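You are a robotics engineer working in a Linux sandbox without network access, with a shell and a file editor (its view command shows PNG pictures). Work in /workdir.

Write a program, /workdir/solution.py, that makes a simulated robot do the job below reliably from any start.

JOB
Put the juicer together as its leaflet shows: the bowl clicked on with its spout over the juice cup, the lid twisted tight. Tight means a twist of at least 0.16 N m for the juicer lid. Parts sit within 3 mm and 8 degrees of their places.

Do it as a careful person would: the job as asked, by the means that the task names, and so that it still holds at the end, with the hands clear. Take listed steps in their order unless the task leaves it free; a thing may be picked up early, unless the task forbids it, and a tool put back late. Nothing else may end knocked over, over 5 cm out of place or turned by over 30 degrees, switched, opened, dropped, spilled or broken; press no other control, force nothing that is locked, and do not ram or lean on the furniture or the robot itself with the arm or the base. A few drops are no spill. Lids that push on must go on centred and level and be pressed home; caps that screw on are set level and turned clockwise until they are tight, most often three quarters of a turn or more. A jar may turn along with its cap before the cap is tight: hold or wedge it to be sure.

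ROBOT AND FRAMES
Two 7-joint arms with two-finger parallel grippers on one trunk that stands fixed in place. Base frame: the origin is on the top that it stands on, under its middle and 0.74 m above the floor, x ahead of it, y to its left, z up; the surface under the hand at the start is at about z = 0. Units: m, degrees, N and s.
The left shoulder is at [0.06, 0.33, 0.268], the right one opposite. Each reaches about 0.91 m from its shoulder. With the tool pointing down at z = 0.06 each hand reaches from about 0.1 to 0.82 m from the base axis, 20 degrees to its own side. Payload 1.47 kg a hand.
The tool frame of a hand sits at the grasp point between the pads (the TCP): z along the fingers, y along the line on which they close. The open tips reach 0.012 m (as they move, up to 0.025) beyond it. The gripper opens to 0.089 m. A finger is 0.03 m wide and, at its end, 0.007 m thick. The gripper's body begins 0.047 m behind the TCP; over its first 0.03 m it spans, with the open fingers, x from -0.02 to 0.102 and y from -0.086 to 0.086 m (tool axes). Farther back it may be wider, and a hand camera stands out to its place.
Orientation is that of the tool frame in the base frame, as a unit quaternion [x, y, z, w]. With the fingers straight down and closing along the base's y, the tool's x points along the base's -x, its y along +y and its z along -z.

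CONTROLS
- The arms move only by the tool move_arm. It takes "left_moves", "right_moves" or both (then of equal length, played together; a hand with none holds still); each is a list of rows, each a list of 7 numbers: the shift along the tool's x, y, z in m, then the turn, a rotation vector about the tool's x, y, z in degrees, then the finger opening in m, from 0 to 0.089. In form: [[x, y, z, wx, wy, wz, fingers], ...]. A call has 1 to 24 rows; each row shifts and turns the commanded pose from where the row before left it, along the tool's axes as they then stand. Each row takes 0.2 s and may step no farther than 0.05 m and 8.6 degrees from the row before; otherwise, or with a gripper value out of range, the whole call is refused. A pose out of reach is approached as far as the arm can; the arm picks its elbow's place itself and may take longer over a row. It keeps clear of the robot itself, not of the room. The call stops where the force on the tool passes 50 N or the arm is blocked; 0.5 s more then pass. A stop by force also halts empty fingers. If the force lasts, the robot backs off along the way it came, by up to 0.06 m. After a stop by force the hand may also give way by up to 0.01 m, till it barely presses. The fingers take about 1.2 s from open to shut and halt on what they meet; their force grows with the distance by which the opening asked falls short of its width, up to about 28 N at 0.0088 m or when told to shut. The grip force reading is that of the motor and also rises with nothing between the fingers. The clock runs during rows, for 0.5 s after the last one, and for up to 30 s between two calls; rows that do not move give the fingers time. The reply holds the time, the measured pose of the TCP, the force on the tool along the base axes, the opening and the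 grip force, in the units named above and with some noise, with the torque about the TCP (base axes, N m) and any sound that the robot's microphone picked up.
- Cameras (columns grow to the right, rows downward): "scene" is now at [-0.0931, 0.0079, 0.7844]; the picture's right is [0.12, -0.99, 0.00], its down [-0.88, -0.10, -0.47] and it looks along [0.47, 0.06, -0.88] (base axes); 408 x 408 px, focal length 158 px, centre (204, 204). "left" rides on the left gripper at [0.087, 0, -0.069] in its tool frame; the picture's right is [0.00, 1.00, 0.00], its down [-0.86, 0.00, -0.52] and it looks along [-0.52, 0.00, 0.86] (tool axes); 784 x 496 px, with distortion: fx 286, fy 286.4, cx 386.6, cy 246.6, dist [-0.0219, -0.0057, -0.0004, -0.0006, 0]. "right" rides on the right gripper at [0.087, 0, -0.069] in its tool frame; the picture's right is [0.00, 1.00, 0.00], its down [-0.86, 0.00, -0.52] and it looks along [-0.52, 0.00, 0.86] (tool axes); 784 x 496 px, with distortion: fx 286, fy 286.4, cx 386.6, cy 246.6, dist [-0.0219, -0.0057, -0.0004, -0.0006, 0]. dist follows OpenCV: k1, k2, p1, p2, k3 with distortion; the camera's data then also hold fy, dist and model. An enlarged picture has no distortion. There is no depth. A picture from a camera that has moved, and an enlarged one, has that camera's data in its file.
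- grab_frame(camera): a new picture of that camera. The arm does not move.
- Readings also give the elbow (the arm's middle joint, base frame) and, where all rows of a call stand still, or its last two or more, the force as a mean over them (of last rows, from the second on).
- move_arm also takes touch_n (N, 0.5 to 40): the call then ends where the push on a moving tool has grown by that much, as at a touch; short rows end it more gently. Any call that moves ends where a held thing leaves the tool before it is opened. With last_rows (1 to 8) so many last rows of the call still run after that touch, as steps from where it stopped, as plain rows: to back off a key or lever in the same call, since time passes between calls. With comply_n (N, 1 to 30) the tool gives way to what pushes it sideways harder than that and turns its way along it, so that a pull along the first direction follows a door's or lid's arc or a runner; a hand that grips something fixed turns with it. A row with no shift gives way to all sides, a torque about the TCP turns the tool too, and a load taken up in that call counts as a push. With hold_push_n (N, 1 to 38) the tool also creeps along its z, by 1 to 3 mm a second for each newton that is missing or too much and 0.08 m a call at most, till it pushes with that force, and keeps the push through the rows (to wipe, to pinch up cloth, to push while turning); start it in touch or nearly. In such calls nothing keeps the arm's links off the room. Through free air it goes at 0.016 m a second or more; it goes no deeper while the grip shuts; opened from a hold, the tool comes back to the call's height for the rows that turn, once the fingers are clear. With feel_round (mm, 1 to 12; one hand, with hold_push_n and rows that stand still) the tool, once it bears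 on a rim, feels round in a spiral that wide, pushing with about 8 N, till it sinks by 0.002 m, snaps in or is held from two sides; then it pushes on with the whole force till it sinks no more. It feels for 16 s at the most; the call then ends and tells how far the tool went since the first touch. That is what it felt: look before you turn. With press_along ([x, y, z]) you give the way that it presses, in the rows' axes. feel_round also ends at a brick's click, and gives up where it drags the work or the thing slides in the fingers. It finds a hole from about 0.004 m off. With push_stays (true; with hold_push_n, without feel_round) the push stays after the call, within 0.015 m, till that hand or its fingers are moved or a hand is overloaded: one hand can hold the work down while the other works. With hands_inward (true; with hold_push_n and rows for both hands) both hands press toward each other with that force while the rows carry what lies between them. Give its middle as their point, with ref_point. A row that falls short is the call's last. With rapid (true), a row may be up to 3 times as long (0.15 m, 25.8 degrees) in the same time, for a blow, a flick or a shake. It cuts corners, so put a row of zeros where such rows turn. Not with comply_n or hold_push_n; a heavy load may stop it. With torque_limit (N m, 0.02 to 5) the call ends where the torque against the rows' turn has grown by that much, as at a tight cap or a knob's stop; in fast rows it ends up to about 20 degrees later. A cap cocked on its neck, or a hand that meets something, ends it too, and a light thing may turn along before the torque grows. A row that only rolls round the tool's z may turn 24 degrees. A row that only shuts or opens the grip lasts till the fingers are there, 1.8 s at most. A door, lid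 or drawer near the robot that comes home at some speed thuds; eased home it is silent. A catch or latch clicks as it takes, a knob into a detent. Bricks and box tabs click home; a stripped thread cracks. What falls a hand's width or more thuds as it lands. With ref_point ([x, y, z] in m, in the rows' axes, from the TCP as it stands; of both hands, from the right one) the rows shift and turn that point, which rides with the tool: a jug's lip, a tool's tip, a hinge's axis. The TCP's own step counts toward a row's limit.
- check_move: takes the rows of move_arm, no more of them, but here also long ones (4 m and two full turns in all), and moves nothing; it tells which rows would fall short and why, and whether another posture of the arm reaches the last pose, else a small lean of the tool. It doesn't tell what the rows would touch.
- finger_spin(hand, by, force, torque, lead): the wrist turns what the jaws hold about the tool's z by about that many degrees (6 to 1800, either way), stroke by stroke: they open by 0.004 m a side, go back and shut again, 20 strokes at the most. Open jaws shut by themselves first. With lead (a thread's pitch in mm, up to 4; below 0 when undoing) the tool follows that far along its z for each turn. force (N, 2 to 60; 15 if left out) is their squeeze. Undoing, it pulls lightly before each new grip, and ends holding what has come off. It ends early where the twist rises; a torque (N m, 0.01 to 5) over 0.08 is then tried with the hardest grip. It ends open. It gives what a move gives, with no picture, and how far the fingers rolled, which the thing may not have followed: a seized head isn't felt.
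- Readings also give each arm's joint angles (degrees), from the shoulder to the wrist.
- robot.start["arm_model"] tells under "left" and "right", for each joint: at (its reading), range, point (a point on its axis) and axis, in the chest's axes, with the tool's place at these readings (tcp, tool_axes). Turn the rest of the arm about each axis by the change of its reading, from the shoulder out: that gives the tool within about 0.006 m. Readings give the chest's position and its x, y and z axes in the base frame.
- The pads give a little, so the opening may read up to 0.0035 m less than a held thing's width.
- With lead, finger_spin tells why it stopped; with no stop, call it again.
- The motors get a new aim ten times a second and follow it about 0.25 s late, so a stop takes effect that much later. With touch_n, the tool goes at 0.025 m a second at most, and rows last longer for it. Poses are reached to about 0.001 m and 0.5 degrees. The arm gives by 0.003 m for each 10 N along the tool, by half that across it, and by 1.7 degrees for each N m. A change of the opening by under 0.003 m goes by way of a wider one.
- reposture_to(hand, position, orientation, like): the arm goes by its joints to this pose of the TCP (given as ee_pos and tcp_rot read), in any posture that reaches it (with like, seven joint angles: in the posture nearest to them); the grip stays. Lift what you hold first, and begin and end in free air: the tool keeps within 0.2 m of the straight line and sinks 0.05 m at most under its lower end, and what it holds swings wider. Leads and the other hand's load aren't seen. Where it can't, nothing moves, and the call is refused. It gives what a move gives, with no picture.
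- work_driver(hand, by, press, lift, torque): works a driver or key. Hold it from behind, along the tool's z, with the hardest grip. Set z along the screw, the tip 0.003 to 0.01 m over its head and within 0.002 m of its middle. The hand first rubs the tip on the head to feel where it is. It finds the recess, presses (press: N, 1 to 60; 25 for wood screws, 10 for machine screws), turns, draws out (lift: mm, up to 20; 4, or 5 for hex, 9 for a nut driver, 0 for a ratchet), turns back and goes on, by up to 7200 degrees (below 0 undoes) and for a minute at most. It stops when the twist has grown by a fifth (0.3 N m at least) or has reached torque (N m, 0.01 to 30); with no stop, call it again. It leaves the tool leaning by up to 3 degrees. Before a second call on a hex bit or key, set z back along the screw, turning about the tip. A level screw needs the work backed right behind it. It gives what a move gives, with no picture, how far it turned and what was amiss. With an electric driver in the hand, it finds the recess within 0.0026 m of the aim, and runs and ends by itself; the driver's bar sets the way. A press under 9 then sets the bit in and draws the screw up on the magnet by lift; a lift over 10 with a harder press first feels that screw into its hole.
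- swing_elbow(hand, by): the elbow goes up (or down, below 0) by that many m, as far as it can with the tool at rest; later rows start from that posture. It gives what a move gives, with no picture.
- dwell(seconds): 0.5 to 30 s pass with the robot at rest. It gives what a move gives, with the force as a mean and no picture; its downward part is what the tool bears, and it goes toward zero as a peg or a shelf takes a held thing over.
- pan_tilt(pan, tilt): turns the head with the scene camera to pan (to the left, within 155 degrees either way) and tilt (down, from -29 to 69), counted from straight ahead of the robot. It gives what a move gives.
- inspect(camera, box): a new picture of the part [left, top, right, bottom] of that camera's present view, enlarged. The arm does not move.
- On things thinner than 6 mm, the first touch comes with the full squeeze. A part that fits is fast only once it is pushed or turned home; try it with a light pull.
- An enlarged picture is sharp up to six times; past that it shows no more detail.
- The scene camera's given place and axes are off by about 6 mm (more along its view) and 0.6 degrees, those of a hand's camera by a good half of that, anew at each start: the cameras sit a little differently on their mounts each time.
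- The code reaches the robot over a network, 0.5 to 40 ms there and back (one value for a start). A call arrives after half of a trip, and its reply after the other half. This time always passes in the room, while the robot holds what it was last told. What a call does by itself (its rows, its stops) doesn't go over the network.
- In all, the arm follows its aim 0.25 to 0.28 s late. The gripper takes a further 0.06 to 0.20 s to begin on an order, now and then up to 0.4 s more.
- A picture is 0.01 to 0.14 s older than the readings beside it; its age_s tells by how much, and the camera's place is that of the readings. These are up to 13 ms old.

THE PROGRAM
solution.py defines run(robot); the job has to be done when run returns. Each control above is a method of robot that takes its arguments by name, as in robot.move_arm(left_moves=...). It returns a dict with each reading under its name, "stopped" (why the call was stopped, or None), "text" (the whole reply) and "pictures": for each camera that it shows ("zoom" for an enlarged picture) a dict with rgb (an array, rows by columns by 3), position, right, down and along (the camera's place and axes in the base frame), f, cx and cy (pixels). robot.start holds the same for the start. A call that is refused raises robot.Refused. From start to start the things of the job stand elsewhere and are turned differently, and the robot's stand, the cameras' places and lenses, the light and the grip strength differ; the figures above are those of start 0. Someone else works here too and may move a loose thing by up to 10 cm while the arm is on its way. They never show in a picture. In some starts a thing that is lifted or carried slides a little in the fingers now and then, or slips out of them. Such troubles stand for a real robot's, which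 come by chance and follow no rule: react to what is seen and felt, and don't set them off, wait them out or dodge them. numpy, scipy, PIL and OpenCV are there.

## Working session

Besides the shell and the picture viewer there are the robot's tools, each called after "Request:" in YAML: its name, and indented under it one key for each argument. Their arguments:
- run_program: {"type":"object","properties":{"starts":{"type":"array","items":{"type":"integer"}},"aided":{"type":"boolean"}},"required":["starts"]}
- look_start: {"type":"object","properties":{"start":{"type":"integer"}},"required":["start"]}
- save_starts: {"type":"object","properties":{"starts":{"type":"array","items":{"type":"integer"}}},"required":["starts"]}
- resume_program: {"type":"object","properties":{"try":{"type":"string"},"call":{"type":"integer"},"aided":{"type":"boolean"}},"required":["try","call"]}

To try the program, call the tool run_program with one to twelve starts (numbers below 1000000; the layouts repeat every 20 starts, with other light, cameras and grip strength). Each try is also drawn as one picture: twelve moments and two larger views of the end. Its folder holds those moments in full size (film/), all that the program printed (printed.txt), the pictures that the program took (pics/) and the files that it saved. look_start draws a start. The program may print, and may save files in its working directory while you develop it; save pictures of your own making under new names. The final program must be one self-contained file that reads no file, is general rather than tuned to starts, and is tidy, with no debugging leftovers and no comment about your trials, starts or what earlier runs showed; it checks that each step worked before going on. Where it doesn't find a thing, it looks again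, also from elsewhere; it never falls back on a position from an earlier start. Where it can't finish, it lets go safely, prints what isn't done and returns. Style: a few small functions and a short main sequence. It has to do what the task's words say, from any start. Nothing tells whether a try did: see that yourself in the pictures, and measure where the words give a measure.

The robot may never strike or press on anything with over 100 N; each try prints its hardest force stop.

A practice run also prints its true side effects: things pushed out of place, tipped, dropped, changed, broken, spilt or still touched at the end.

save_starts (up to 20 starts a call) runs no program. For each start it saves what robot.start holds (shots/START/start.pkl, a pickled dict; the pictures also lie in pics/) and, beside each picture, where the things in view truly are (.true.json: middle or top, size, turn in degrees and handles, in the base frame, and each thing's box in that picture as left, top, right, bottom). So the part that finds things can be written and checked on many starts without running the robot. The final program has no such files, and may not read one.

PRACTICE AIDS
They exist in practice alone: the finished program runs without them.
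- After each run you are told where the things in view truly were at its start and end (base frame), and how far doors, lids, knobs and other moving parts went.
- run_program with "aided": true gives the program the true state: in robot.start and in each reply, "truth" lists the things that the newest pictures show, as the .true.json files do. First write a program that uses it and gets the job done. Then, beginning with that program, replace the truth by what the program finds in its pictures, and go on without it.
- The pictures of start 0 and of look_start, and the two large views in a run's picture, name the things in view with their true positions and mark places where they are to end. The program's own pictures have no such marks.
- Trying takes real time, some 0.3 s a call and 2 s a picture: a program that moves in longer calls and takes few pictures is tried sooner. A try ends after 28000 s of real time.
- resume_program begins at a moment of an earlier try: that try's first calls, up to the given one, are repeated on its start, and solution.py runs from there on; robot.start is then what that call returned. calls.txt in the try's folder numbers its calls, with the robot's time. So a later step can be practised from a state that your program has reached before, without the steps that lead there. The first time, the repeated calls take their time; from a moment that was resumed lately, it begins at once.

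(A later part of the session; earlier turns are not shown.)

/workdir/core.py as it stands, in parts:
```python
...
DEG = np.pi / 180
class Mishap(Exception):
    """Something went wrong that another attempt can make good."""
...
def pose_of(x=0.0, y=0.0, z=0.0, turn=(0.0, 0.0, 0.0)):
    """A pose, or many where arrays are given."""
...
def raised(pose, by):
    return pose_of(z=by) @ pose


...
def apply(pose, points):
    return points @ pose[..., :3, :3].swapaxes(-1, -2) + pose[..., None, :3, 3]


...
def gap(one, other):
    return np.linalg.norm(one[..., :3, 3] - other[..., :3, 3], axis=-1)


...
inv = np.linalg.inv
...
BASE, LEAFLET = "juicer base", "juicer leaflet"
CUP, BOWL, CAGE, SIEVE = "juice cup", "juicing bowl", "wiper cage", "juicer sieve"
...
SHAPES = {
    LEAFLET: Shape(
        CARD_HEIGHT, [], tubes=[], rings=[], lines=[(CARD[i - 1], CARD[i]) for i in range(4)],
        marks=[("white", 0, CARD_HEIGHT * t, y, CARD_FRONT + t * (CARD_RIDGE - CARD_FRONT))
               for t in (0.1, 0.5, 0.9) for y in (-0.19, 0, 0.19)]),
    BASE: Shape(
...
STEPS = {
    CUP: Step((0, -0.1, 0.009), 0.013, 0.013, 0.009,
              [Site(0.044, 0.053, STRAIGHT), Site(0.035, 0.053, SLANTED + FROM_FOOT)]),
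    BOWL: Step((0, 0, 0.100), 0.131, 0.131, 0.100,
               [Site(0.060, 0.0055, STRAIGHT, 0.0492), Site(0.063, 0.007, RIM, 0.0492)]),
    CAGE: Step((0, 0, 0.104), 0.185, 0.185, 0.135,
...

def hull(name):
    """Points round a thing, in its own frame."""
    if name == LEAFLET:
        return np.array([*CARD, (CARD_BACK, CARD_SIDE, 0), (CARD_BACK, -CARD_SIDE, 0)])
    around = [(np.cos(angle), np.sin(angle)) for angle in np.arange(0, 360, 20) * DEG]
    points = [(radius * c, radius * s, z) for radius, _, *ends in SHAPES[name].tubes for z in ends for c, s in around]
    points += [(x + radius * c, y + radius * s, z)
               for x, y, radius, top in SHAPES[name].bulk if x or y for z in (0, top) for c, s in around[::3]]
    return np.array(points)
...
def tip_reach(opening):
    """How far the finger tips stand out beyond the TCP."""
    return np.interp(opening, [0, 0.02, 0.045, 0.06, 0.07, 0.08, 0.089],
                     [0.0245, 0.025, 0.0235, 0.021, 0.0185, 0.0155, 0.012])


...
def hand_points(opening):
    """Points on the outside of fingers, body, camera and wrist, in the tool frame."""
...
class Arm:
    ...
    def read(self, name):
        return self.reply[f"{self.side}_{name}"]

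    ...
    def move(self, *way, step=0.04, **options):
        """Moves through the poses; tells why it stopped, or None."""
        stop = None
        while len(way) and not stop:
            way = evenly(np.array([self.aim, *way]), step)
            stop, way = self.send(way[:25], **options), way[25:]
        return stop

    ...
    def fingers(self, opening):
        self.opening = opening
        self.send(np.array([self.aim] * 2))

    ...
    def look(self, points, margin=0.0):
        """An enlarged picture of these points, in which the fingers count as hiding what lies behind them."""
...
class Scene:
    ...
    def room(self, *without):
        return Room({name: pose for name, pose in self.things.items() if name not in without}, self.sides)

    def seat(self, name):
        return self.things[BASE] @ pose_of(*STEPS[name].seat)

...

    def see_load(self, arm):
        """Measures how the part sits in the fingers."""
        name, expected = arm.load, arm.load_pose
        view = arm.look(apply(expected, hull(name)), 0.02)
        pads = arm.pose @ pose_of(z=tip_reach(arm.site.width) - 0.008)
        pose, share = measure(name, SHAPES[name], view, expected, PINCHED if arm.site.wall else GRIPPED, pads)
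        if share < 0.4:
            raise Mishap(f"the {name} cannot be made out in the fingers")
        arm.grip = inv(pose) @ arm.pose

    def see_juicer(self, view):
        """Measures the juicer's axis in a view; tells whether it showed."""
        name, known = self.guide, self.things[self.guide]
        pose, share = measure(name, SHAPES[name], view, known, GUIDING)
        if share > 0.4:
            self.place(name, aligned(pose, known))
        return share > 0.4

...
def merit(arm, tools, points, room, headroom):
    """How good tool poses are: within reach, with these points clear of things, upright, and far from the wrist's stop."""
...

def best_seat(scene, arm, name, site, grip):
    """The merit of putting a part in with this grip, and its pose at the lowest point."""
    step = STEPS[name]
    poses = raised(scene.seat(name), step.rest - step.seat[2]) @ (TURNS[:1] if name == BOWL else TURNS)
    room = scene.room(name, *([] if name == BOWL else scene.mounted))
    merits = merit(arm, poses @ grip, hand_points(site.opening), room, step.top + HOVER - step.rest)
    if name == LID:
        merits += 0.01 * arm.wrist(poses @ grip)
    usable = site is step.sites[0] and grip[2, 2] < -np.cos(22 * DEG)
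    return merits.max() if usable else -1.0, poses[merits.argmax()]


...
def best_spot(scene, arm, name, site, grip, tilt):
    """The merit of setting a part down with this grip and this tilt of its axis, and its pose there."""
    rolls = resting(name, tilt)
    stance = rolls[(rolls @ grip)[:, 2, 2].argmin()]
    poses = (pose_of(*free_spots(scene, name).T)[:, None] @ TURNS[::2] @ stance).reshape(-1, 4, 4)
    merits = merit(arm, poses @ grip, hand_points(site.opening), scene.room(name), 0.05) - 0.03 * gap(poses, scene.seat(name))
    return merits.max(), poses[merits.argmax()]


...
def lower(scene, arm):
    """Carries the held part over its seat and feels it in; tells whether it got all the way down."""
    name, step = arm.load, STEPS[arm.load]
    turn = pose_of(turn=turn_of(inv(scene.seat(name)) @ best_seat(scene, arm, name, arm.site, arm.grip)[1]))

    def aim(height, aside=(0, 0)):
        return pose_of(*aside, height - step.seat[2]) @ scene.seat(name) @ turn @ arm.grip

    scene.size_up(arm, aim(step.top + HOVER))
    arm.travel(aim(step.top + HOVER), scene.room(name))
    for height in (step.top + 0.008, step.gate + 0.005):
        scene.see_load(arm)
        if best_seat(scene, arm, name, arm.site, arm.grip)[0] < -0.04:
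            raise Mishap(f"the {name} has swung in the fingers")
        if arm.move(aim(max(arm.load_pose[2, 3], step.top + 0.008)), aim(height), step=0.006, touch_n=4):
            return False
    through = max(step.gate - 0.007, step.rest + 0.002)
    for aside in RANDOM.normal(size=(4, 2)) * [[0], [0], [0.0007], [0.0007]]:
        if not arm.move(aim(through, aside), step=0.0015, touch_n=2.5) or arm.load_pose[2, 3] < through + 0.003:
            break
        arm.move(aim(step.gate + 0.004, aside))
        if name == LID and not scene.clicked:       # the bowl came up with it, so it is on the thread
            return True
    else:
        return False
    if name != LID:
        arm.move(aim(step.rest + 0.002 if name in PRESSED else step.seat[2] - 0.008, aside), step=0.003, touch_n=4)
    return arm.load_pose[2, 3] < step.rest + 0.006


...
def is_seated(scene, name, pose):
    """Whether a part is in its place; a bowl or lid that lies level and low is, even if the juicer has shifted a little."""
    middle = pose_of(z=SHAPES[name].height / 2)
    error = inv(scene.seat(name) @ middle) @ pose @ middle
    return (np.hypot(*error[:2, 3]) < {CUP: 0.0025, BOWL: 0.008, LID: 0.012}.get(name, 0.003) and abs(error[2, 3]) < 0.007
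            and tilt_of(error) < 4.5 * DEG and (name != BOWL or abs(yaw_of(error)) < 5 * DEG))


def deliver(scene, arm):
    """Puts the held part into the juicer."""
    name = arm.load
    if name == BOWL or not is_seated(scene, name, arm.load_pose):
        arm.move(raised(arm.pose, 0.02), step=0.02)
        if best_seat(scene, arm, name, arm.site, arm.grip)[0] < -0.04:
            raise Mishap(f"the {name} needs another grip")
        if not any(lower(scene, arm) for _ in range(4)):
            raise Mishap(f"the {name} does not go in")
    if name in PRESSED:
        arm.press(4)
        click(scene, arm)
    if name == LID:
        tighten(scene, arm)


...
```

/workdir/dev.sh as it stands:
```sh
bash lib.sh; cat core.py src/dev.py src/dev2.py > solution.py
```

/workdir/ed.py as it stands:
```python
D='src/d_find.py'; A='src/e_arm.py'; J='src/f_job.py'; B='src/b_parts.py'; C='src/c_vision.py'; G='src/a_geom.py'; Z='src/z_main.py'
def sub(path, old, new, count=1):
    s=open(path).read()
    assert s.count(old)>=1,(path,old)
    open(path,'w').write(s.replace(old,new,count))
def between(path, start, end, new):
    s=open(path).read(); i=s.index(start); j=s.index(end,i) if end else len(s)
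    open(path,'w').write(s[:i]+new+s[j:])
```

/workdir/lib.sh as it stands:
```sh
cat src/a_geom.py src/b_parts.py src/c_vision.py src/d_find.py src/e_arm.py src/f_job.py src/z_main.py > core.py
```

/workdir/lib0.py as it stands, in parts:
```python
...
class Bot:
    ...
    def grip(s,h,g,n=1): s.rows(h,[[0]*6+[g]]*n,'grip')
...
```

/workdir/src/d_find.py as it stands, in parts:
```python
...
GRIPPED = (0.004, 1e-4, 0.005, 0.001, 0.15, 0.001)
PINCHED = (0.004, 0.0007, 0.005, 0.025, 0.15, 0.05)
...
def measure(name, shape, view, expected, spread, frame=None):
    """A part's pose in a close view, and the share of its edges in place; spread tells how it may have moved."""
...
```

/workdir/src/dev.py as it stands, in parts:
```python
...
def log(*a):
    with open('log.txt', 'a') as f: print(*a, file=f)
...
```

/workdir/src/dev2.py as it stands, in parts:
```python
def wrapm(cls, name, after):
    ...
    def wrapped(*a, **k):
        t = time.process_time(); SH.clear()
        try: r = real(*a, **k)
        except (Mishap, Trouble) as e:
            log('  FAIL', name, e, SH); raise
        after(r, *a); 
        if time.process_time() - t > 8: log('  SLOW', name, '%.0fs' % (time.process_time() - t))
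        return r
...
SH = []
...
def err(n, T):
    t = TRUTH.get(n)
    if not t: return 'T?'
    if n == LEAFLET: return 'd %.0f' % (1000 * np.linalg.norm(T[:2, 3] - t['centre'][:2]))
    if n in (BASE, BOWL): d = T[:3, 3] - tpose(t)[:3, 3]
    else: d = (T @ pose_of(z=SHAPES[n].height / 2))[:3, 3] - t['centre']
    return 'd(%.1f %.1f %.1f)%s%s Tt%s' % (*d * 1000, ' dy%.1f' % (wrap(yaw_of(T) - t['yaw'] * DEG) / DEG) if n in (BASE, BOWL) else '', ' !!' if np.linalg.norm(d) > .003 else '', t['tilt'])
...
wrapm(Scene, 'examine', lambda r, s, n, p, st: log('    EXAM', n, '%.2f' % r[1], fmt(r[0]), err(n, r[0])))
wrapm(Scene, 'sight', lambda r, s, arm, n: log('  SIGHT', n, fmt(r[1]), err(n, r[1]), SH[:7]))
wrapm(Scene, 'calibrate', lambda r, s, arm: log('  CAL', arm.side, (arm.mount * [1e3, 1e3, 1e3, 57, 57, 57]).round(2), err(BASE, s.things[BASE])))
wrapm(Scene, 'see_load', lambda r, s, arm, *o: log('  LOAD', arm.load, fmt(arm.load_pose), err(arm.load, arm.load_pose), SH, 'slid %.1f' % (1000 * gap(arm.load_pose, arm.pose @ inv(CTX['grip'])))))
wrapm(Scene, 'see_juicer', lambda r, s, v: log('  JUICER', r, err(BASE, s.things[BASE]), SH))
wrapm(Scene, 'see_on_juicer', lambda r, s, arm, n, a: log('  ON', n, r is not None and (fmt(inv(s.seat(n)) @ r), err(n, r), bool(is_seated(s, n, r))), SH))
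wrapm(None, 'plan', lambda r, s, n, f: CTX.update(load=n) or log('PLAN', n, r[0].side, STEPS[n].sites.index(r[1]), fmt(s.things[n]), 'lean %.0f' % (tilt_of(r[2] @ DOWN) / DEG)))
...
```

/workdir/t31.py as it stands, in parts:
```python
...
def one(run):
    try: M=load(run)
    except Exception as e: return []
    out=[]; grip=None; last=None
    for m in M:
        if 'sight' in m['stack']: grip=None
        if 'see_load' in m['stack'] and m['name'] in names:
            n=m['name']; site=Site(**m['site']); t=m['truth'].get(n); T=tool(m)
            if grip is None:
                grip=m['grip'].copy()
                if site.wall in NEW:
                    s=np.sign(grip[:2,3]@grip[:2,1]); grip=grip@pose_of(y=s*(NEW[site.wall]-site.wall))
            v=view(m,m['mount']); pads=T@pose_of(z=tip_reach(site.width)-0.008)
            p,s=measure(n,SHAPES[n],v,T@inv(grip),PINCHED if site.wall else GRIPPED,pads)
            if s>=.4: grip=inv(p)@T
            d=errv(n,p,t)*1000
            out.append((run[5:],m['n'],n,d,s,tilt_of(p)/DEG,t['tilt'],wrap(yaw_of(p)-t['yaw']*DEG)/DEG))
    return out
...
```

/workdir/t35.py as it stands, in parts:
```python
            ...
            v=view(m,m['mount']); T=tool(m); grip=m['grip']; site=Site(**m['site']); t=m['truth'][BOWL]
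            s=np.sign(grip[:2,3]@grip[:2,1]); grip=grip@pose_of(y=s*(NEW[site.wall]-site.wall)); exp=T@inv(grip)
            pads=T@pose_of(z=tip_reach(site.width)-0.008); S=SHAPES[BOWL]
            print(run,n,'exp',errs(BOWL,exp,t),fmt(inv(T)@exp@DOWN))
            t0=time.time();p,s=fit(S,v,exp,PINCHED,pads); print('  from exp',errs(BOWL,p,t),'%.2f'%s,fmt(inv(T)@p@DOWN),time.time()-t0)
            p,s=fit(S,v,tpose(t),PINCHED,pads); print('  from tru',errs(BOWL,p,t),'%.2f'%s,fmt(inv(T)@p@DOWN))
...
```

View /workdir/v/a.png

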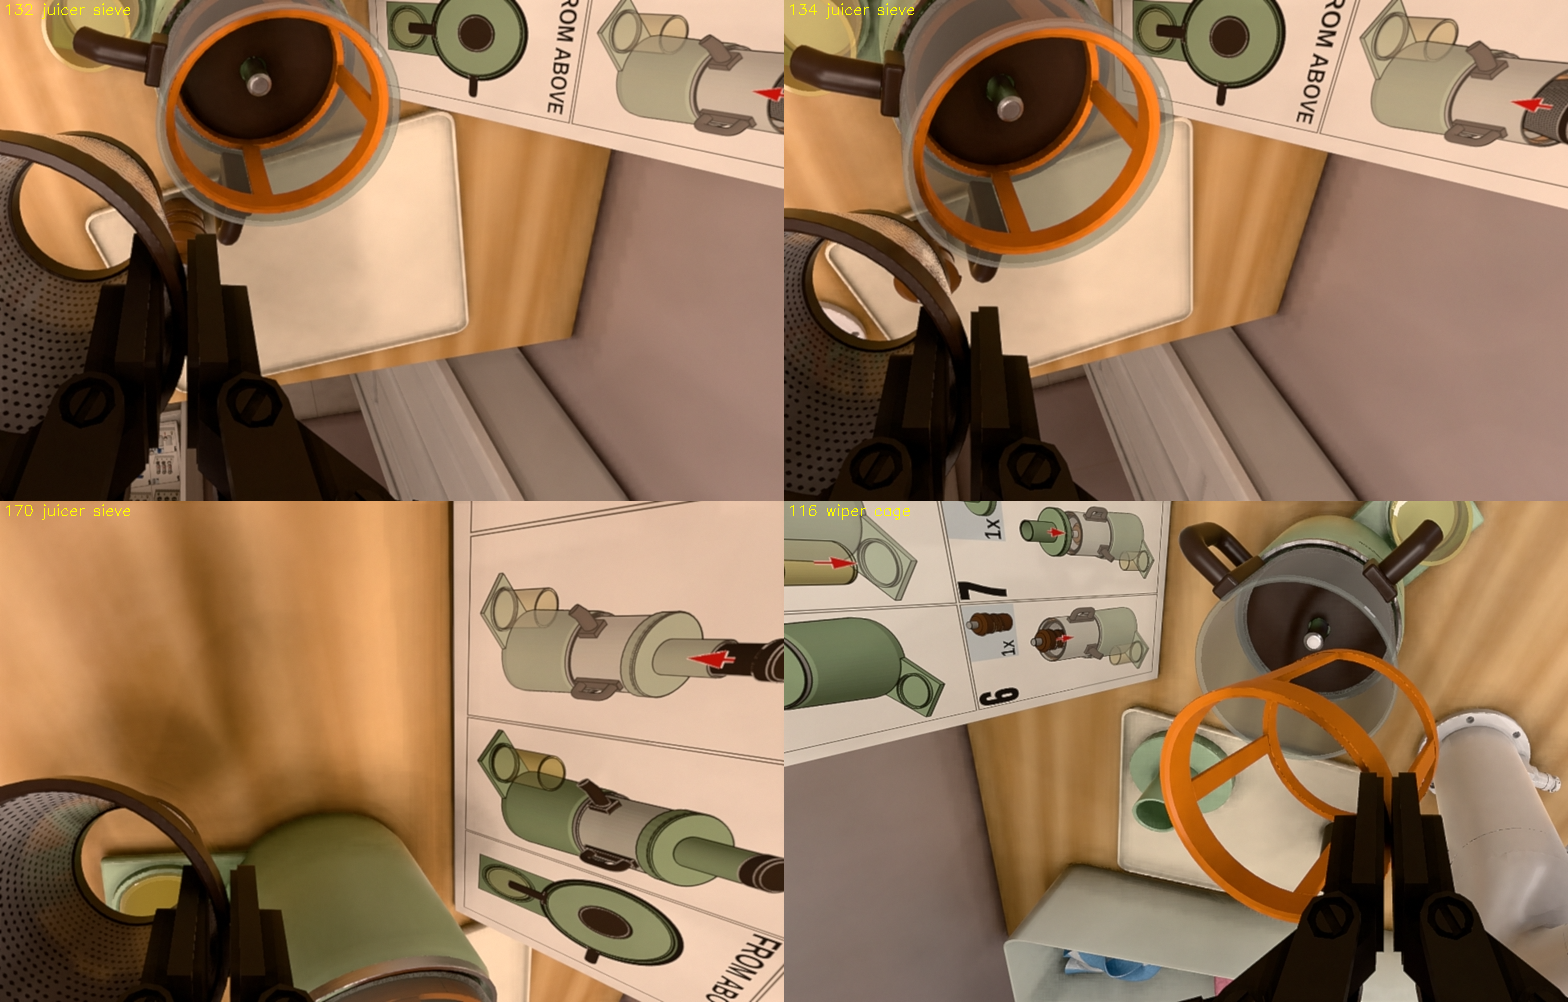

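```bash
cd /workdir && python - <<'E'
from ed import *
sub(B,'''def hull(name):''','''def held(name):
    """What shows of a part in the fingers, where the bowl's clear wall hides nothing."""
    shape = SHAPES[name]
    return replace(shape, tubes=shape.tubes[1:]) if name == BOWL else shape


def hull(name):''')
between(J,'    def see_load(self, arm):','    def see_juicer','''    def see_load(self, arm):
        """Measures how the part sits in the fingers, searching wider while it does not show clearly."""
        name, pose = arm.load, arm.load_pose
        pads = arm.pose @ pose_of(z=tip_reach(arm.site.width) - 0.008)
        for wide in (1, 2, 1, 3, 1):
            view = arm.look(apply(pose, hull(name)), 0.02 * wide)
            pose, share = measure(name, held(name), view, pose, np.multiply(wide, PINCHED if arm.site.wall else GRIPPED), pads)
            if share > 0.62:
                arm.grip = inv(pose) @ arm.pose
                return
        raise Mishap(f"the {name} cannot be made out in the fingers")

''')
sub(J,'''def best_seat(''','''def has_slid(name, site, grip):
    """Whether a part that is held by its top has slid most of the way out of the fingers."""
    top, tips = SHAPES[name].height, (grip @ pose_of(z=tip_reach(site.width)))[2, 3]
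    return site is STEPS[name].sites[0] and top - tips < (top - site.z) / 3


def best_seat(''')
sub(J,'''    usable = site is step.sites[0] and grip[2, 2] < -np.cos(22 * DEG)
''','''    usable = site is step.sites[0] and grip[2, 2] < -np.cos(22 * DEG) and not has_slid(name, site, grip)
''')
sub(J,'''    merits = merit(arm, poses @ grip, hand_points(site.opening), scene.room(name), 0.05) - 0.03 * gap(poses, scene.seat(name))
''','''    near = arm.load_pose if has_slid(name, site, grip) else scene.seat(name)
    merits = merit(arm, poses @ grip, hand_points(site.opening), scene.room(name), 0.05) - 0.03 * gap(poses, near)
''')
sub(J,'''        arm.move(raised(arm.pose, 0.02), step=0.02)
''','''        arm.move(raised(arm.pose, 0.02), step=0.02)
        scene.see_load(arm)
''')
sub(J,'has swung in the fingers','has slid in the fingers')
E
bash lib.sh; python - <<'E'
s=open('/workdir/t31.py').read()
s=s.replace("""            p,s=measure(n,SHAPES[n],v,T@inv(grip),PINCHED if site.wall else GRIPPED,pads)
            if s>=.4: grip=inv(p)@T""","""            p=T@inv(grip)
            for wide in (1,2,1,3,1):
                p,s=measure(n,held(n),v,p,np.multiply(wide,PINCHED if site.wall else GRIPPED),pads)
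                if s>.62: grip=inv(p)@T; break""").replace("x[4]<.6","x[4]<.68")
open('/workdir/t31.py','w').write(s)
E
ls -d runs/* | sed 's/_start.*//' | uniq -c; export OMP_NUM_THREADS=1; time python t31.py 'runs/0[23]*_start*' bowl,auger,cup,lid,pusher,cage,sieve
```

```text
      1 runs/002
      1 runs/003
      1 runs/004
      1 runs/005
      1 runs/006
      1 runs/007
      1 runs/008
      1 runs/009
      1 runs/010
      6 runs/011
      1 runs/012
      6 runs/013
      1 runs/014
      8 runs/015
      1 runs/016
      1 runs/017
      1 runs/018
      1 runs/019
      1 runs/020
      6 runs/021
      1 runs/022
      2 runs/023
      8 runs/024
      2 runs/025
      1 runs/026
      5 runs/027
      7 runs/028
      1 runs/029
      1 runs/030
      1 runs/031
      6 runs/032
     12 runs/033
juice cup 97 xy err med 0.59 p90 1.12 share p10 0.83 med 0.91
   021_start4 48 d [ 2.5 -1.5  2.3] s0.87 t1.8/6 
juicing bowl 134 xy err med 1.23 p90 2.11 share p10 0.72 med 0.81
   021_start1 97 d [-1.6  1.7 -0.5] s0.70 t0.6/1 dy-1.0
   021_start5 66 d [ 1.2 -0.2  1.9] s0.68 t1.1/2 dy0.4
   021_start5 68 d [0.2 0.4 0.3] s0.66 t0.6/1 dy0.8
   021_start6 94 d [-1.3  2.7  4.5] s0.81 t3.4/3 dy1.3
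   024_start8 85 d [-2.1 -0.9  3.9] s0.82 t3.5/4 dy-1.2
   024_start8 87 d [-1.3  2.5  3.3] s0.89 t1.7/2 dy-0.8
   027_start1 92 d [-0.9  2.8 -1.7] s0.67 t0.4/0 dy-0.2
   028_start14 87 d [-1.5  1.7 -0.1] s0.76 t0.2/0 dy-1.1
   028_start17 87 d [ 0.5 -2.1  0.1] s0.75 t0.6/0 dy1.4
   032_start37 91 d [ 1.1 -2.4 -0.4] s0.71 t0.2/0 dy0.1
   033_start50 85 d [-4.4  4.9  9.1] s0.84 t8.2/8 dy0.1
   033_start50 87 d [-3.7  6.2 10.6] s0.86 t9.2/9 dy0.2
   033_start51 82 d [0.3 2.3 3.5] s0.85 t2.2/2 dy0.7
   033_start53 115 d [ 2.1 -1.3  2. ] s0.78 t1.3/2 dy-0.1
wiper cage 91 xy err med 0.46 p90 0.80 share p10 0.81 med 0.85
   033_start41 116 d [16.1 -5.4 40.5] s0.50 t30.0/22 
juicer sieve 87 xy err med 0.85 p90 24.62 share p10 0.77 med 0.87
   021_start1 145 d [0.5 3.  0.4] s0.81 t0.6/1 
   021_start1 147 d [1.2 2.4 0.5] s0.81 t0.1/0 
   033_start40 132 d [ 72.2   3.9 -77.4] s0.58 t18.9/14 
   033_start40 134 d [ 73.7  22.4 -61.4] s0.63 t5.0/27 
   033_start40 142 d [ 71.   36.5 -74. ] s0.52 t11.1/23 
   033_start40 144 d [ 79.8  20.9 -83.9] s0.71 t0.6/24 
   033_start40 152 d [  79.4   20.  -104.3] s0.71 t0.4/24 
   033_start40 154 d [ 80.4  20.8 -84.5] s0.71 t0.4/26 
   033_start40 162 d [ 73.4  28.5 -87.2] s0.56 t15.9/26 
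   033_start40 164 d [ 79.6  25.2 -89.8] s0.68 t0.3/29 
   033_start40 170 d [-35.  -44.9 -46.9] s0.60 t70.3/28 
auger 98 xy err med 0.82 p90 1.44 share p10 0.81 med 0.84
   021_start1 184 d [-0.4  2.9  1.3] s0.84 t1.4/1 
   021_start1 186 d [-0.1  2.4  0.8] s0.87 t0.2/1 
   032_start36 160 d [-1.7 -1.8 -0.6] s0.84 t2.1/1 
juicer lid 93 xy err med 0.60 p90 1.17 share p10 0.84 med 0.86
   021_start3 228 d [0.8 1.2 1.4] s0.68 t0.0/0 
pusher 87 xy err med 0.53 p90 0.85 share p10 0.85 med 0.87
real	5m10.912s
user	9m45.869s
sys	0m4.143s
```

```bash
cd /workdir && grep -n "def see_load" -A 14 src/f_job.py && grep -n "has_slid" src/f_job.py && grep -n "def held" -A 4 src/b_parts.py && grep -n "def measure" -A 18 src/d_find.py
```

```text
179:    def see_load(self, arm):
180-        """Measures how the part sits in the fingers, searching wider while it does not show clearly."""
181-        name, pose = arm.load, arm.load_pose
182-        pads = arm.pose @ pose_of(z=tip_reach(arm.site.width) - 0.008)
183-        for wide in (1, 2, 1, 3, 1):
184-            view = arm.look(apply(pose, hull(name)), 0.02 * wide)
185-            pose, share = measure(name, held(name), view, pose, np.multiply(wide, PINCHED if arm.site.wall else GRIPPED), pads)
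186-            if share > 0.62:
187-                arm.grip = inv(pose) @ arm.pose
188-                return
189-        raise Mishap(f"the {name} cannot be made out in the fingers")
190-
191-    def see_juicer(self, view):
192-        """Measures the juicer's axis in a view; tells whether it showed."""
193-        name, known = self.guide, self.things[self.guide]
254:def has_slid(name, site, grip):
268:    usable = site is step.sites[0] and grip[2, 2] < -np.cos(22 * DEG) and not has_slid(name, site, grip)
285:    near = arm.load_pose if has_slid(name, site, grip) else scene.seat(name)
151:def held(name):
152-    """What shows of a part in the fingers, where the bowl's clear wall hides nothing."""
153-    shape = SHAPES[name]
154-    return replace(shape, tubes=shape.tubes[1:]) if name == BOWL else shape
155-
83:def measure(name, shape, view, expected, spread, frame=None):
84-    """A part's pose in a close view, and the share of its edges in place; spread tells how it may have moved."""
85-    free, starts = np.minimum(1, np.divide(spread, [0.002] * 3 + [0.05] * 3)), [expected]
86-    for wide, tolerance in ((0.5, 0.0015), (2, 0.004)):
87-        seeds = jittered(shape, np.tile(expected, (1000, 1, 1)), np.multiply(spread, wide), frame)
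88-        found, _ = search(shape, [view], seeds, free, (tolerance, 0.0008), frame)
89-        starts.append(found if name == BASE else aligned(found, expected))
90-    fits = [fit(shape, view, start, spread, frame) for start in starts]
91-    pose, share = max(fits, key=lambda found: found[1] + 0.02 * (found is fits[0]))
92-    near = np.minimum(spread, [0.001] * 3 + [0.012] * 3)
93-    for turn in range(50):      # edges that lie side by side are easily taken for each other, so it is begun anew close by
94-        if share < 0.85:
95-            start = nudged((pose, expected)[turn % 2], RANDOM.normal(size=6) * near, pivot(pose, shape.height))
96-            pose, share = max((pose, share), fit(shape, view, start, spread, frame), key=lambda found: found[1])
97-    return headed(view, pose, 25 * DEG) if name == BOWL else pose, share
98-
99-
100-def headed(view, pose, reach):
101-    """The bowl's pose, spun by up to this angle to where its dark spout and handle stand out best."""
```

```bash
cd /workdir && python - <<'E'
from ed import *
between(J,'    def see_load(self, arm):','    def see_juicer','''    def see_load(self, arm):
        """Measures how the part sits in the fingers, searching wider while it does not show clearly."""
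        name, expected = arm.load, arm.load_pose
        pads = arm.pose @ pose_of(z=tip_reach(arm.site.width) - 0.008)
        pose, spread = expected, np.array(PINCHED if arm.site.wall else GRIPPED)
        for wide in (1, 2, 1, 3, 1):
            view = arm.look(apply(pose, hull(name)), 0.02 * wide)
            pose, share = measure(name, held(name), view, pose, wide * spread, pads)
            if gap(inv(pose) @ pads, inv(expected) @ pads) > 0.035:
                pose = expected
            elif share > 0.62:
                arm.grip = inv(pose) @ arm.pose
                return
        raise Mishap(f"the {name} cannot be made out in the fingers")

''')
s=open('src/dev2.py').read()
s=s.replace("log('  FAIL', name, e, SH)","log('  FAIL', name, e, SH[-3:], max(SH, default=0))")
s=s.replace("err(arm.load, arm.load_pose), SH, 'slid","err(arm.load, arm.load_pose), max(SH), len(SH), 'slid")
s=s.replace("err(BASE, s.things[BASE]), SH))","err(BASE, s.things[BASE]), max(SH), len(SH)))")
s=s.replace("bool(is_seated(s, n, r))), SH))","bool(is_seated(s, n, r))), SH[-1:], max(SH), len(SH)))")
s=s.replace("err(n, r[1]), SH[:7]))","err(n, r[1]), max(SH), len(SH)))")
open('src/dev2.py','w').write(s)
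E
bash dev.sh; python -m pyflakes core.py 2>&1 | head; python -c "import solution"; grep -n "measure(" src/*.py | cut -c1-170
```

```text
python3.13: No module named pyflakes
src/d_find.py:83:def measure(name, shape, view, expected, spread, frame=None):
src/d_find.py:202:        poses = [measure(BASE, SHAPES[BASE], view, pose, STANDING)[0] for view in views]
src/f_job.py:130:        pose, share = measure(name, shape, view, known, ASKEW)
src/f_job.py:132:            pose, share = measure(name, shape, view, headed(view, pose, np.pi), ASKEW)
src/f_job.py:186:            pose, share = measure(name, held(name), view, pose, wide * spread, pads)
src/f_job.py:197:        pose, share = measure(name, SHAPES[name], view, known, GUIDING)
src/f_job.py:224:        pose, share = measure(name, shape, view, seat, SEATED, pivot(seat, shape.height))
```

```bash
cd /workdir && python - <<'E'
from ed import *
sub(D,'def measure(name, shape, view, expected, spread, frame=None):','def measure(name, shape, view, expected, spread, frame=None, restarts=0):')
sub(D,'    for turn in range(50):      # edges that lie side by side are easily taken for each other, so it is begun anew close by','    for turn in range(restarts):        # edges that lie side by side are easily taken for each other')
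sub(J,'wide * spread, pads)','wide * spread, pads, restarts=50)')
E
bash dev.sh; python -c "import solution"
```

```text
(no output)
```

Request:
run_program:
  starts: [50,53,54,55,56,57,58,59,64,67,69,72]
  aided: true

```text
start 50: the program ran to its end; ended at 388 s after 234 calls; force stops 0; side effects: none; picture: runs/034_start50/film.png
truly, at the start (base frame, m): juicer base middle [0.238, 0.068, 0.066], turned 152.0 degrees; wiper cage middle [0.362, 0.596, 0.042], turned -176.0 degrees; juicer sieve middle [0.449, -0.309, 0.043], turned -88.0 degrees; auger middle [0.249, -0.14, 0.043], turned 171.0 degrees; pusher middle [0.326, 0.313, 0.038], turned -142.0 degrees; juice cup middle [0.23, 0.256, 0.033], turned -130.0 degrees; juicing bowl middle [0.421, -0.189, 0.047], turned -88.0 degrees; juicer lid middle [0.373, 0.457, 0.041], turned -88.0 degrees; juicer leaflet middle [0.492, 0.146, 0.133], turned -90.0 degrees; right juicer tray middle [0.347, -0.237, 0.006], turned -88.0 degrees
truly, at the end (base frame, m): juicer base middle [0.238, 0.068, 0.066], turned 152.0 degrees; wiper cage middle [0.22, 0.035, 0.142], turned 76.0 degrees; juicer sieve middle [0.219, 0.035, 0.143], turned -25.0 degrees; pusher middle [0.222, 0.036, 0.226], turned -159.0 degrees; juice cup middle [0.269, 0.123, 0.042], turned -77.0 degrees; juicing bowl middle [0.216, 0.066, 0.143], turned 151.0 degrees; juicer lid middle [0.221, 0.036, 0.211], turned 155.0 degrees; right juicer tray middle [0.347, -0.237, 0.006], turned -88.0 degrees; left juicer tray middle [0.275, 0.518, 0.006], turned -88.0 degrees
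the juice cup has slid in the fingers; trying again
the juice cup is in place
the juicing bowl is in place
the wiper cage is in place
the juicer sieve is in place
the auger is in place
the juicer lid is in place
the pusher is in place

start 53: the program ran to its end; ended at 448 s after 279 calls; force stops 0; side effects: none; picture: runs/034_start53/film.png
truly, at the start (base frame, m): juicer base middle [0.247, 0.011, 0.066], turned 128.0 degrees; wiper cage middle [0.458, 0.53, 0.042], turned -90.0 degrees; juicer sieve middle [0.248, -0.356, 0.043], turned 32.0 degrees; auger middle [0.302, -0.254, 0.043], turned 92.0 degrees; pusher middle [0.277, 0.18, 0.038], turned 85.0 degrees; juice cup middle [0.333, 0.295, 0.033], turned -41.0 degrees; juicing bowl middle [0.45, -0.283, 0.047], turned -20.0 degrees; juicer lid middle [0.453, 0.4, 0.041], turned -90.0 degrees; juicer leaflet middle [0.546, 0.1, 0.133], turned -90.0 degrees; right juicer tray middle [0.359, -0.274, 0.006], turned -89.0 degrees
truly, at the end (base frame, m): juicer base middle [0.247, 0.011, 0.066], turned 128.0 degrees; wiper cage middle [0.218, -0.011, 0.142], turned 176.0 degrees; juicer sieve middle [0.216, -0.011, 0.143], turned 70.0 degrees; pusher middle [0.219, -0.012, 0.225], turned 47.0 degrees; juice cup middle [0.298, 0.052, 0.042], turned -10.0 degrees; juicing bowl middle [0.224, 0.019, 0.143], turned 130.0 degrees; juicer lid middle [0.218, -0.011, 0.21], turned 82.0 degrees; right juicer tray middle [0.359, -0.274, 0.006], turned -89.0 degrees; left juicer tray middle [0.358, 0.465, 0.006], turned -90.0 degrees
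the juice cup is in place
the juicing bowl is in place
the wiper cage is in place
the fingers met something at the juicer sieve; trying again
the juicer sieve is in place
the auger is in place
the juicer lid is in place
the pusher is in place

start 54: the program ran to its end; ended at 456 s after 294 calls; force stops 0; side effects: none; picture: runs/034_start54/film.png
truly, at the start (base frame, m): juicer base middle [0.212, -0.012, 0.066], turned 5.0 degrees; wiper cage middle [0.418, 0.479, 0.042], turned -90.0 degrees; juicer sieve middle [0.446, -0.371, 0.043], turned 41.0 degrees; auger middle [0.218, -0.373, 0.043], turned 54.0 degrees; pusher middle [0.209, 0.396, 0.042], turned 142.0 degrees; juice cup middle [0.345, 0.056, 0.033], turned 102.0 degrees; juicing bowl middle [0.293, -0.24, 0.047], turned 95.0 degrees; juicer lid middle [0.236, 0.185, 0.037], turned -171.0 degrees; juicer leaflet middle [0.496, 0.05, 0.133], turned -90.0 degrees; right juicer tray middle [0.323, -0.326, 0.006], turned -93.0 degrees; left juicer tray middle [0.308, 0.415, 0.006], turned -90.0 degrees
truly, at the end (base frame, m): juicer base middle [0.212, -0.012, 0.066], turned 5.0 degrees; wiper cage middle [0.208, 0.024, 0.142], turned -176.0 degrees; juicer sieve middle [0.207, 0.024, 0.143], turned 117.0 degrees; pusher middle [0.209, 0.025, 0.226], turned 55.0 degrees; juice cup middle [0.218, -0.076, 0.042], turned 152.0 degrees; juicing bowl middle [0.23, 0.002, 0.143], turned 5.0 degrees; juicer lid middle [0.209, 0.024, 0.211], turned 124.0 degrees; right juicer tray middle [0.323, -0.326, 0.006], turned -93.0 degrees; left juicer tray middle [0.308, 0.415, 0.006], turned -90.0 degrees
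the juice cup is in place
the fingers met something at the juicing bowl; trying again
the juicing bowl is in place
the wiper cage is in place
the juicer sieve is in place
the auger is in place
the juicer lid is in place
the pusher is in place

start 55: the program ran to its end; ended at 443 s after 274 calls; force stops 0; side effects: none; picture: runs/034_start55/film.png
truly, at the start (base frame, m): juicer base middle [0.246, 0.135, 0.066], turned -70.0 degrees; wiper cage middle [0.194, 0.511, 0.042], turned -101.0 degrees; juicer sieve middle [0.205, -0.36, 0.043], turned -126.0 degrees; auger middle [0.255, -0.039, 0.039], turned -125.0 degrees; pusher middle [0.34, 0.528, 0.042], turned -73.0 degrees; juice cup middle [0.249, 0.377, 0.037], turned -128.0 degrees; juicing bowl middle [0.256, -0.175, 0.047], turned 86.0 degrees; juicer lid middle [0.385, 0.389, 0.041], turned -88.0 degrees; juicer leaflet middle [0.496, 0.1, 0.133], turned -90.0 degrees; right juicer tray middle [0.308, -0.265, 0.006], turned -90.0 degrees
truly, at the end (base frame, m): juicer base middle [0.246, 0.135, 0.066], turned -70.0 degrees; wiper cage middle [0.28, 0.147, 0.142], turned 168.0 degrees; juicer sieve middle [0.281, 0.146, 0.143], turned -158.0 degrees; pusher middle [0.28, 0.147, 0.225], turned -30.0 degrees; juice cup middle [0.185, 0.113, 0.042], turned 109.0 degrees; juicing bowl middle [0.263, 0.121, 0.143], turned -71.0 degrees; juicer lid middle [0.28, 0.147, 0.21], turned -175.0 degrees; left juicer tray middle [0.306, 0.465, 0.006], turned -90.0 degrees; right juicer tray middle [0.308, -0.265, 0.006], turned -90.0 degrees
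the juice cup is in place
the juicing bowl is in place
the wiper cage is in place
the juicer sieve is in place
the auger is in place
the juicer lid is in place
the pusher is in place

start 56: the program ran to its end; ended at 450 s after 275 calls; force stops 0; side effects: none; picture: runs/034_start56/film.png
truly, at the start (base frame, m): juicer base middle [0.303, 0.102, 0.066], turned -117.0 degrees; wiper cage middle [0.454, 0.55, 0.042], turned -78.0 degrees; juicer sieve middle [0.28, -0.336, 0.043], turned 91.0 degrees; auger middle [0.577, -0.224, 0.039], turned -156.0 degrees; pusher middle [0.251, 0.56, 0.042], turned 38.0 degrees; juice cup middle [0.571, 0.385, 0.033], turned 22.0 degrees; juicing bowl middle [0.285, -0.175, 0.047], turned -169.0 degrees; juicer lid middle [0.395, 0.398, 0.041], turned -77.0 degrees; right juicer tray middle [0.358, -0.265, 0.006], turned -90.0 degrees; juicer leaflet middle [0.546, 0.1, 0.133], turned -90.0 degrees; left juicer tray middle [0.343, 0.472, 0.006], turned -91.0 degrees
truly, at the end (base frame, m): juicer base middle [0.303, 0.102, 0.066], turned -117.0 degrees; wiper cage middle [0.335, 0.086, 0.142], turned -155.0 degrees; juicer sieve middle [0.334, 0.087, 0.143], turned 139.0 degrees; pusher middle [0.335, 0.085, 0.226], turned 36.0 degrees; juice cup middle [0.246, 0.13, 0.042], turned 75.0 degrees; juicing bowl middle [0.305, 0.079, 0.143], turned -118.0 degrees; juicer lid middle [0.335, 0.085, 0.211], turned 169.0 degrees; right juicer tray middle [0.358, -0.265, 0.006], turned -90.0 degrees; left juicer tray middle [0.343, 0.472, 0.006], turned -91.0 degrees
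the juice cup is in place
the juicing bowl is in place
the wiper cage is in place
the juicer sieve is in place
the auger is in place
the juicer lid is in place
the pusher is not where it was; trying again
the pusher is in place

start 57: the program ran to its end; ended at 535 s after 339 calls; force stops 0; side effects: none; picture: runs/034_start57/film.png
truly, at the start (base frame, m): juicer base middle [0.245, 0.06, 0.066], turned 123.0 degrees; wiper cage middle [0.44, 0.539, 0.042], turned -90.0 degrees; juicer sieve middle [0.483, -0.312, 0.043], turned -99.0 degrees; auger middle [0.243, -0.433, 0.039], turned -168.0 degrees; pusher middle [0.598, 0.443, 0.038], turned 99.0 degrees; juice cup middle [0.285, 0.41, 0.037], turned -14.0 degrees; juicing bowl middle [0.262, -0.228, 0.047], turned -12.0 degrees; juicer lid middle [0.436, 0.409, 0.041], turned -90.0 degrees; juicer leaflet middle [0.546, 0.1, 0.133], turned -90.0 degrees; right juicer tray middle [0.358, -0.265, 0.006], turned -90.0 degrees; left juicer tray middle [0.341, 0.473, 0.006], turned -90.0 degrees
truly, at the end (base frame, m): juicer base middle [0.245, 0.06, 0.066], turned 123.0 degrees; wiper cage middle [0.215, 0.039, 0.142], turned -149.0 degrees; juicer sieve middle [0.215, 0.039, 0.143], turned -50.0 degrees; pusher middle [0.214, 0.039, 0.225], turned 88.0 degrees; juice cup middle [0.299, 0.094, 0.042], turned -19.0 degrees; juicing bowl middle [0.225, 0.069, 0.143], turned 122.0 degrees; juicer lid middle [0.214, 0.04, 0.21], turned -132.0 degrees; right juicer tray middle [0.356, -0.266, 0.006], turned -90.0 degrees
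the left hand did not get through; trying again
the juice cup is in place
the juicing bowl is in place
the wiper cage is in place
the juicer sieve is in place
the auger is in place
the juicer lid is in place
the pusher needs another grip; trying again
the pusher needs another grip; trying again
the pusher is in place

start 58: the program ran to its end; ended at 390 s after 242 calls; force stops 0; side effects: none; picture: runs/034_start58/film.png
truly, at the start (base frame, m): juicer base middle [0.308, 0.036, 0.066], turned -74.0 degrees; wiper cage middle [0.462, 0.439, 0.042], turned -27.0 degrees; juicer sieve middle [0.403, -0.364, 0.043], turned 130.0 degrees; auger middle [0.293, -0.429, 0.039], turned -169.0 degrees; pusher middle [0.291, 0.547, 0.042], turned -124.0 degrees; juice cup middle [0.309, 0.45, 0.037], turned 57.0 degrees; juicing bowl middle [0.292, -0.169, 0.047], turned 104.0 degrees; juicer lid middle [0.35, 0.262, 0.037], turned -88.0 degrees; juicer leaflet middle [0.546, 0.1, 0.133], turned -90.0 degrees; right juicer tray middle [0.358, -0.265, 0.006], turned -90.0 degrees; left juicer tray middle [0.358, 0.465, 0.006], turned -90.0 degrees
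truly, at the end (base frame, m): juicer base middle [0.308, 0.036, 0.066], turned -74.0 degrees; wiper cage middle [0.342, 0.046, 0.142], turned -96.0 degrees; juicer sieve middle [0.341, 0.046, 0.143], turned -170.0 degrees; pusher middle [0.343, 0.045, 0.225], turned -81.0 degrees; juice cup middle [0.247, 0.018, 0.042], turned -49.0 degrees; juicing bowl middle [0.325, 0.021, 0.143], turned -74.0 degrees; juicer lid middle [0.343, 0.046, 0.21], turned -170.0 degrees; left juicer tray middle [0.358, 0.465, 0.006], turned -90.0 degrees; right juicer tray middle [0.358, -0.265, 0.006], turned -90.0 degrees
the juice cup is in place
the juicing bowl is in place
the wiper cage is in place
the juicer sieve is in place
the auger is in place
the juicer lid is in place
the pusher is in place

start 59: the program ran to its end; ended at 401 s after 242 calls; force stops 0; side effects: none; picture: runs/034_start59/film.png
truly, at the start (base frame, m): juicer base middle [0.298, 0.013, 0.066], turned 21.0 degrees; wiper cage middle [0.345, 0.26, 0.038], turned 1.0 degrees; juicer sieve middle [0.242, -0.19, 0.043], turned 120.0 degrees; auger middle [0.263, -0.316, 0.043], turned -34.0 degrees; pusher middle [0.583, 0.49, 0.038], turned -149.0 degrees; juice cup middle [0.244, 0.47, 0.037], turned -55.0 degrees; juicing bowl middle [0.453, -0.32, 0.047], turned 86.0 degrees; juicer lid middle [0.447, 0.407, 0.041], turned -90.0 degrees; juicer leaflet middle [0.546, 0.1, 0.133], turned -90.0 degrees; left juicer tray middle [0.353, 0.473, 0.006], turned -90.0 degrees; right juicer tray middle [0.325, -0.269, 0.006], turned -89.0 degrees
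truly, at the end (base frame, m): juicer base middle [0.298, 0.013, 0.066], turned 21.0 degrees; wiper cage middle [0.284, 0.047, 0.142], turned -35.0 degrees; juicer sieve middle [0.283, 0.047, 0.143], turned 143.0 degrees; pusher middle [0.285, 0.047, 0.225], turned 29.0 degrees; juice cup middle [0.32, -0.046, 0.042], turned -59.0 degrees; juicing bowl middle [0.311, 0.031, 0.143], turned 20.0 degrees; juicer lid middle [0.285, 0.047, 0.21], turned 168.0 degrees; left juicer tray middle [0.353, 0.473, 0.006], turned -90.0 degrees; right juicer tray middle [0.325, -0.269, 0.006], turned -89.0 degrees
the juice cup is in place
the juicing bowl is in place
the wiper cage is in place
the juicer sieve is in place
the auger is in place
the juicer lid is in place
the pusher is in place

start 64: the program ran to its end; ended at 388 s after 243 calls; force stops 0; side effects: none; picture: runs/034_start64/film.png
truly, at the start (base frame, m): juicer base middle [0.307, 0.217, 0.066], turned -104.0 degrees; wiper cage middle [0.466, 0.528, 0.042], turned -90.0 degrees; juicer sieve middle [0.441, -0.284, 0.043], turned -94.0 degrees; auger middle [0.295, -0.354, 0.043], turned 15.0 degrees; pusher middle [0.555, 0.559, 0.038], turned -174.0 degrees; juice cup middle [0.352, 0.389, 0.037], turned -127.0 degrees; juicing bowl middle [0.23, -0.004, 0.043], turned -141.0 degrees; juicer lid middle [0.461, 0.398, 0.041], turned -90.0 degrees; left juicer tray middle [0.366, 0.463, 0.006], turned -90.0 degrees; juicer leaflet middle [0.546, 0.1, 0.133], turned -90.0 degrees; right juicer tray middle [0.352, -0.287, 0.006], turned -84.0 degrees
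truly, at the end (base frame, m): juicer base middle [0.307, 0.217, 0.066], turned -104.0 degrees; wiper cage middle [0.342, 0.207, 0.142], turned -146.0 degrees; juicer sieve middle [0.343, 0.207, 0.143], turned -44.0 degrees; pusher middle [0.343, 0.208, 0.226], turned -108.0 degrees; juice cup middle [0.245, 0.233, 0.042], turned -173.0 degrees; juicing bowl middle [0.314, 0.195, 0.143], turned -103.0 degrees; juicer lid middle [0.342, 0.208, 0.211], turned 131.0 degrees; left juicer tray middle [0.366, 0.463, 0.006], turned -90.0 degrees; right juicer tray middle [0.352, -0.287, 0.006], turned -84.0 degrees
the juice cup is in place
the juicing bowl is in place
the wiper cage is in place
the juicer sieve is in place
the auger is in place
the juicer lid is in place
the pusher is in place

start 67: the program ran to its end; ended at 844 s after 516 calls; force stops 0; side effects: none; picture: runs/034_start67/film.png
truly, at the start (base frame, m): juicer base middle [0.191, 0.107, 0.066], turned 49.0 degrees; wiper cage middle [0.426, 0.499, 0.042], turned -13.0 degrees; juicer sieve middle [0.32, -0.427, 0.043], turned -67.0 degrees; auger middle [0.541, -0.304, 0.039], turned 115.0 degrees; pusher middle [0.24, 0.447, 0.042], turned -105.0 degrees; juice cup middle [0.267, 0.346, 0.037], turned -104.0 degrees; juicing bowl middle [0.293, -0.25, 0.047], turned -165.0 degrees; juicer lid middle [0.408, 0.351, 0.041], turned -90.0 degrees; juicer leaflet middle [0.496, 0.05, 0.133], turned -90.0 degrees; right juicer tray middle [0.351, -0.33, 0.006], turned -95.0 degrees; left juicer tray middle [0.313, 0.415, 0.006], turned -90.0 degrees
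truly, at the end (base frame, m): juicer base middle [0.189, 0.109, 0.066], turned 54.0 degrees; wiper cage middle [0.165, 0.16, 0.162], turned -25.0 degrees; juicer sieve middle [0.165, 0.162, 0.162], turned -25.0 degrees; auger middle [0.541, -0.304, 0.039], turned 115.0 degrees; pusher middle [0.216, 0.466, 0.042], turned -113.0 degrees; juice cup middle [0.24, 0.072, 0.042], turned -122.0 degrees; juicing bowl middle [0.177, 0.183, 0.147], turned 119.0 degrees; juicer lid middle [0.408, 0.351, 0.041], turned -90.0 degrees; right juicer tray middle [0.351, -0.33, 0.006], turned -95.0 degrees; left juicer tray middle [0.313, 0.415, 0.006], turned -90.0 degrees
the juice cup is in place
the juicing bowl is in place
the wiper cage is in place
the juicer is not where it was; trying again
the juicer is not where it was; trying again
the juicer is not where it was; trying again
the fingers missed the juicer sieve; trying again
Not done: juicer sieve, auger, juicer lid, pusher, as the juicer sieve cannot be found

start 69: the program ran to its end; ended at 407 s after 245 calls; force stops 0; side effects: none; picture: runs/034_start69/film.png
truly, at the start (base frame, m): juicer base middle [0.299, 0.154, 0.066], turned 134.0 degrees; wiper cage middle [0.476, 0.528, 0.042], turned -90.0 degrees; juicer sieve middle [0.413, -0.362, 0.043], turned -70.0 degrees; auger middle [0.28, -0.352, 0.043], turned -79.0 degrees; pusher middle [0.348, 0.359, 0.042], turned 34.0 degrees; juice cup middle [0.304, 0.541, 0.037], turned 179.0 degrees; juicing bowl middle [0.325, -0.211, 0.047], turned -89.0 degrees; juicer lid middle [0.472, 0.398, 0.041], turned -90.0 degrees; right juicer tray middle [0.358, -0.265, 0.006], turned -90.0 degrees; juicer leaflet middle [0.546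, 0.1, 0.133], turned -90.0 degrees
truly, at the end (base frame, m): juicer base middle [0.299, 0.154, 0.066], turned 134.0 degrees; wiper cage middle [0.272, 0.129, 0.142], turned -162.0 degrees; juicer sieve middle [0.272, 0.129, 0.143], turned 4.0 degrees; pusher middle [0.272, 0.129, 0.225], turned -16.0 degrees; juice cup middle [0.343, 0.199, 0.042], turned -94.0 degrees; juicing bowl middle [0.276, 0.159, 0.143], turned 135.0 degrees; juicer lid middle [0.273, 0.129, 0.21], turned 120.0 degrees; left juicer tray middle [0.376, 0.463, 0.006], turned -90.0 degrees; right juicer tray middle [0.358, -0.265, 0.006], turned -90.0 degrees
the juice cup is in place
the juicing bowl is in place
the wiper cage is in place
the juicer sieve is in place
the auger is in place
the juicer lid is in place
the pusher is in place

start 72: the program ran to its end; ended at 407 s after 248 calls; force stops 0; side effects: none; picture: runs/034_start72/film.png
truly, at the start (base frame, m): juicer base middle [0.293, 0.13, 0.066], turned 161.0 degrees; wiper cage middle [0.458, 0.53, 0.042], turned -90.0 degrees; juicer sieve middle [0.485, -0.277, 0.043], turned 114.0 degrees; auger middle [0.322, -0.326, 0.043], turned 78.0 degrees; pusher middle [0.402, 0.291, 0.038], turned 164.0 degrees; juice cup middle [0.346, 0.377, 0.037], turned -73.0 degrees; juicing bowl middle [0.283, -0.167, 0.047], turned 170.0 degrees; juicer lid middle [0.453, 0.4, 0.041], turned -90.0 degrees; right juicer tray middle [0.352, -0.278, 0.006], turned -95.0 degrees; juicer leaflet middle [0.546, 0.1, 0.133], turned -90.0 degrees
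truly, at the end (base frame, m): juicer base middle [0.293, 0.13, 0.066], turned 161.0 degrees; wiper cage middle [0.28, 0.096, 0.142], turned -168.0 degrees; juicer sieve middle [0.28, 0.096, 0.143], turned 170.0 degrees; pusher middle [0.282, 0.095, 0.226], turned 114.0 degrees; juice cup middle [0.313, 0.19, 0.042], turned -14.0 degrees; juicing bowl middle [0.271, 0.125, 0.143], turned 161.0 degrees; juicer lid middle [0.281, 0.096, 0.211], turned 122.0 degrees; left juicer tray middle [0.358, 0.465, 0.006], turned -90.0 degrees; right juicer tray middle [0.352, -0.278, 0.006], turned -95.0 degrees
the juice cup is in place
the juicing bowl is in place
the wiper cage is in place
the juicer sieve is in place
the auger is in place
the juicer lid is in place
the pusher is in place
```

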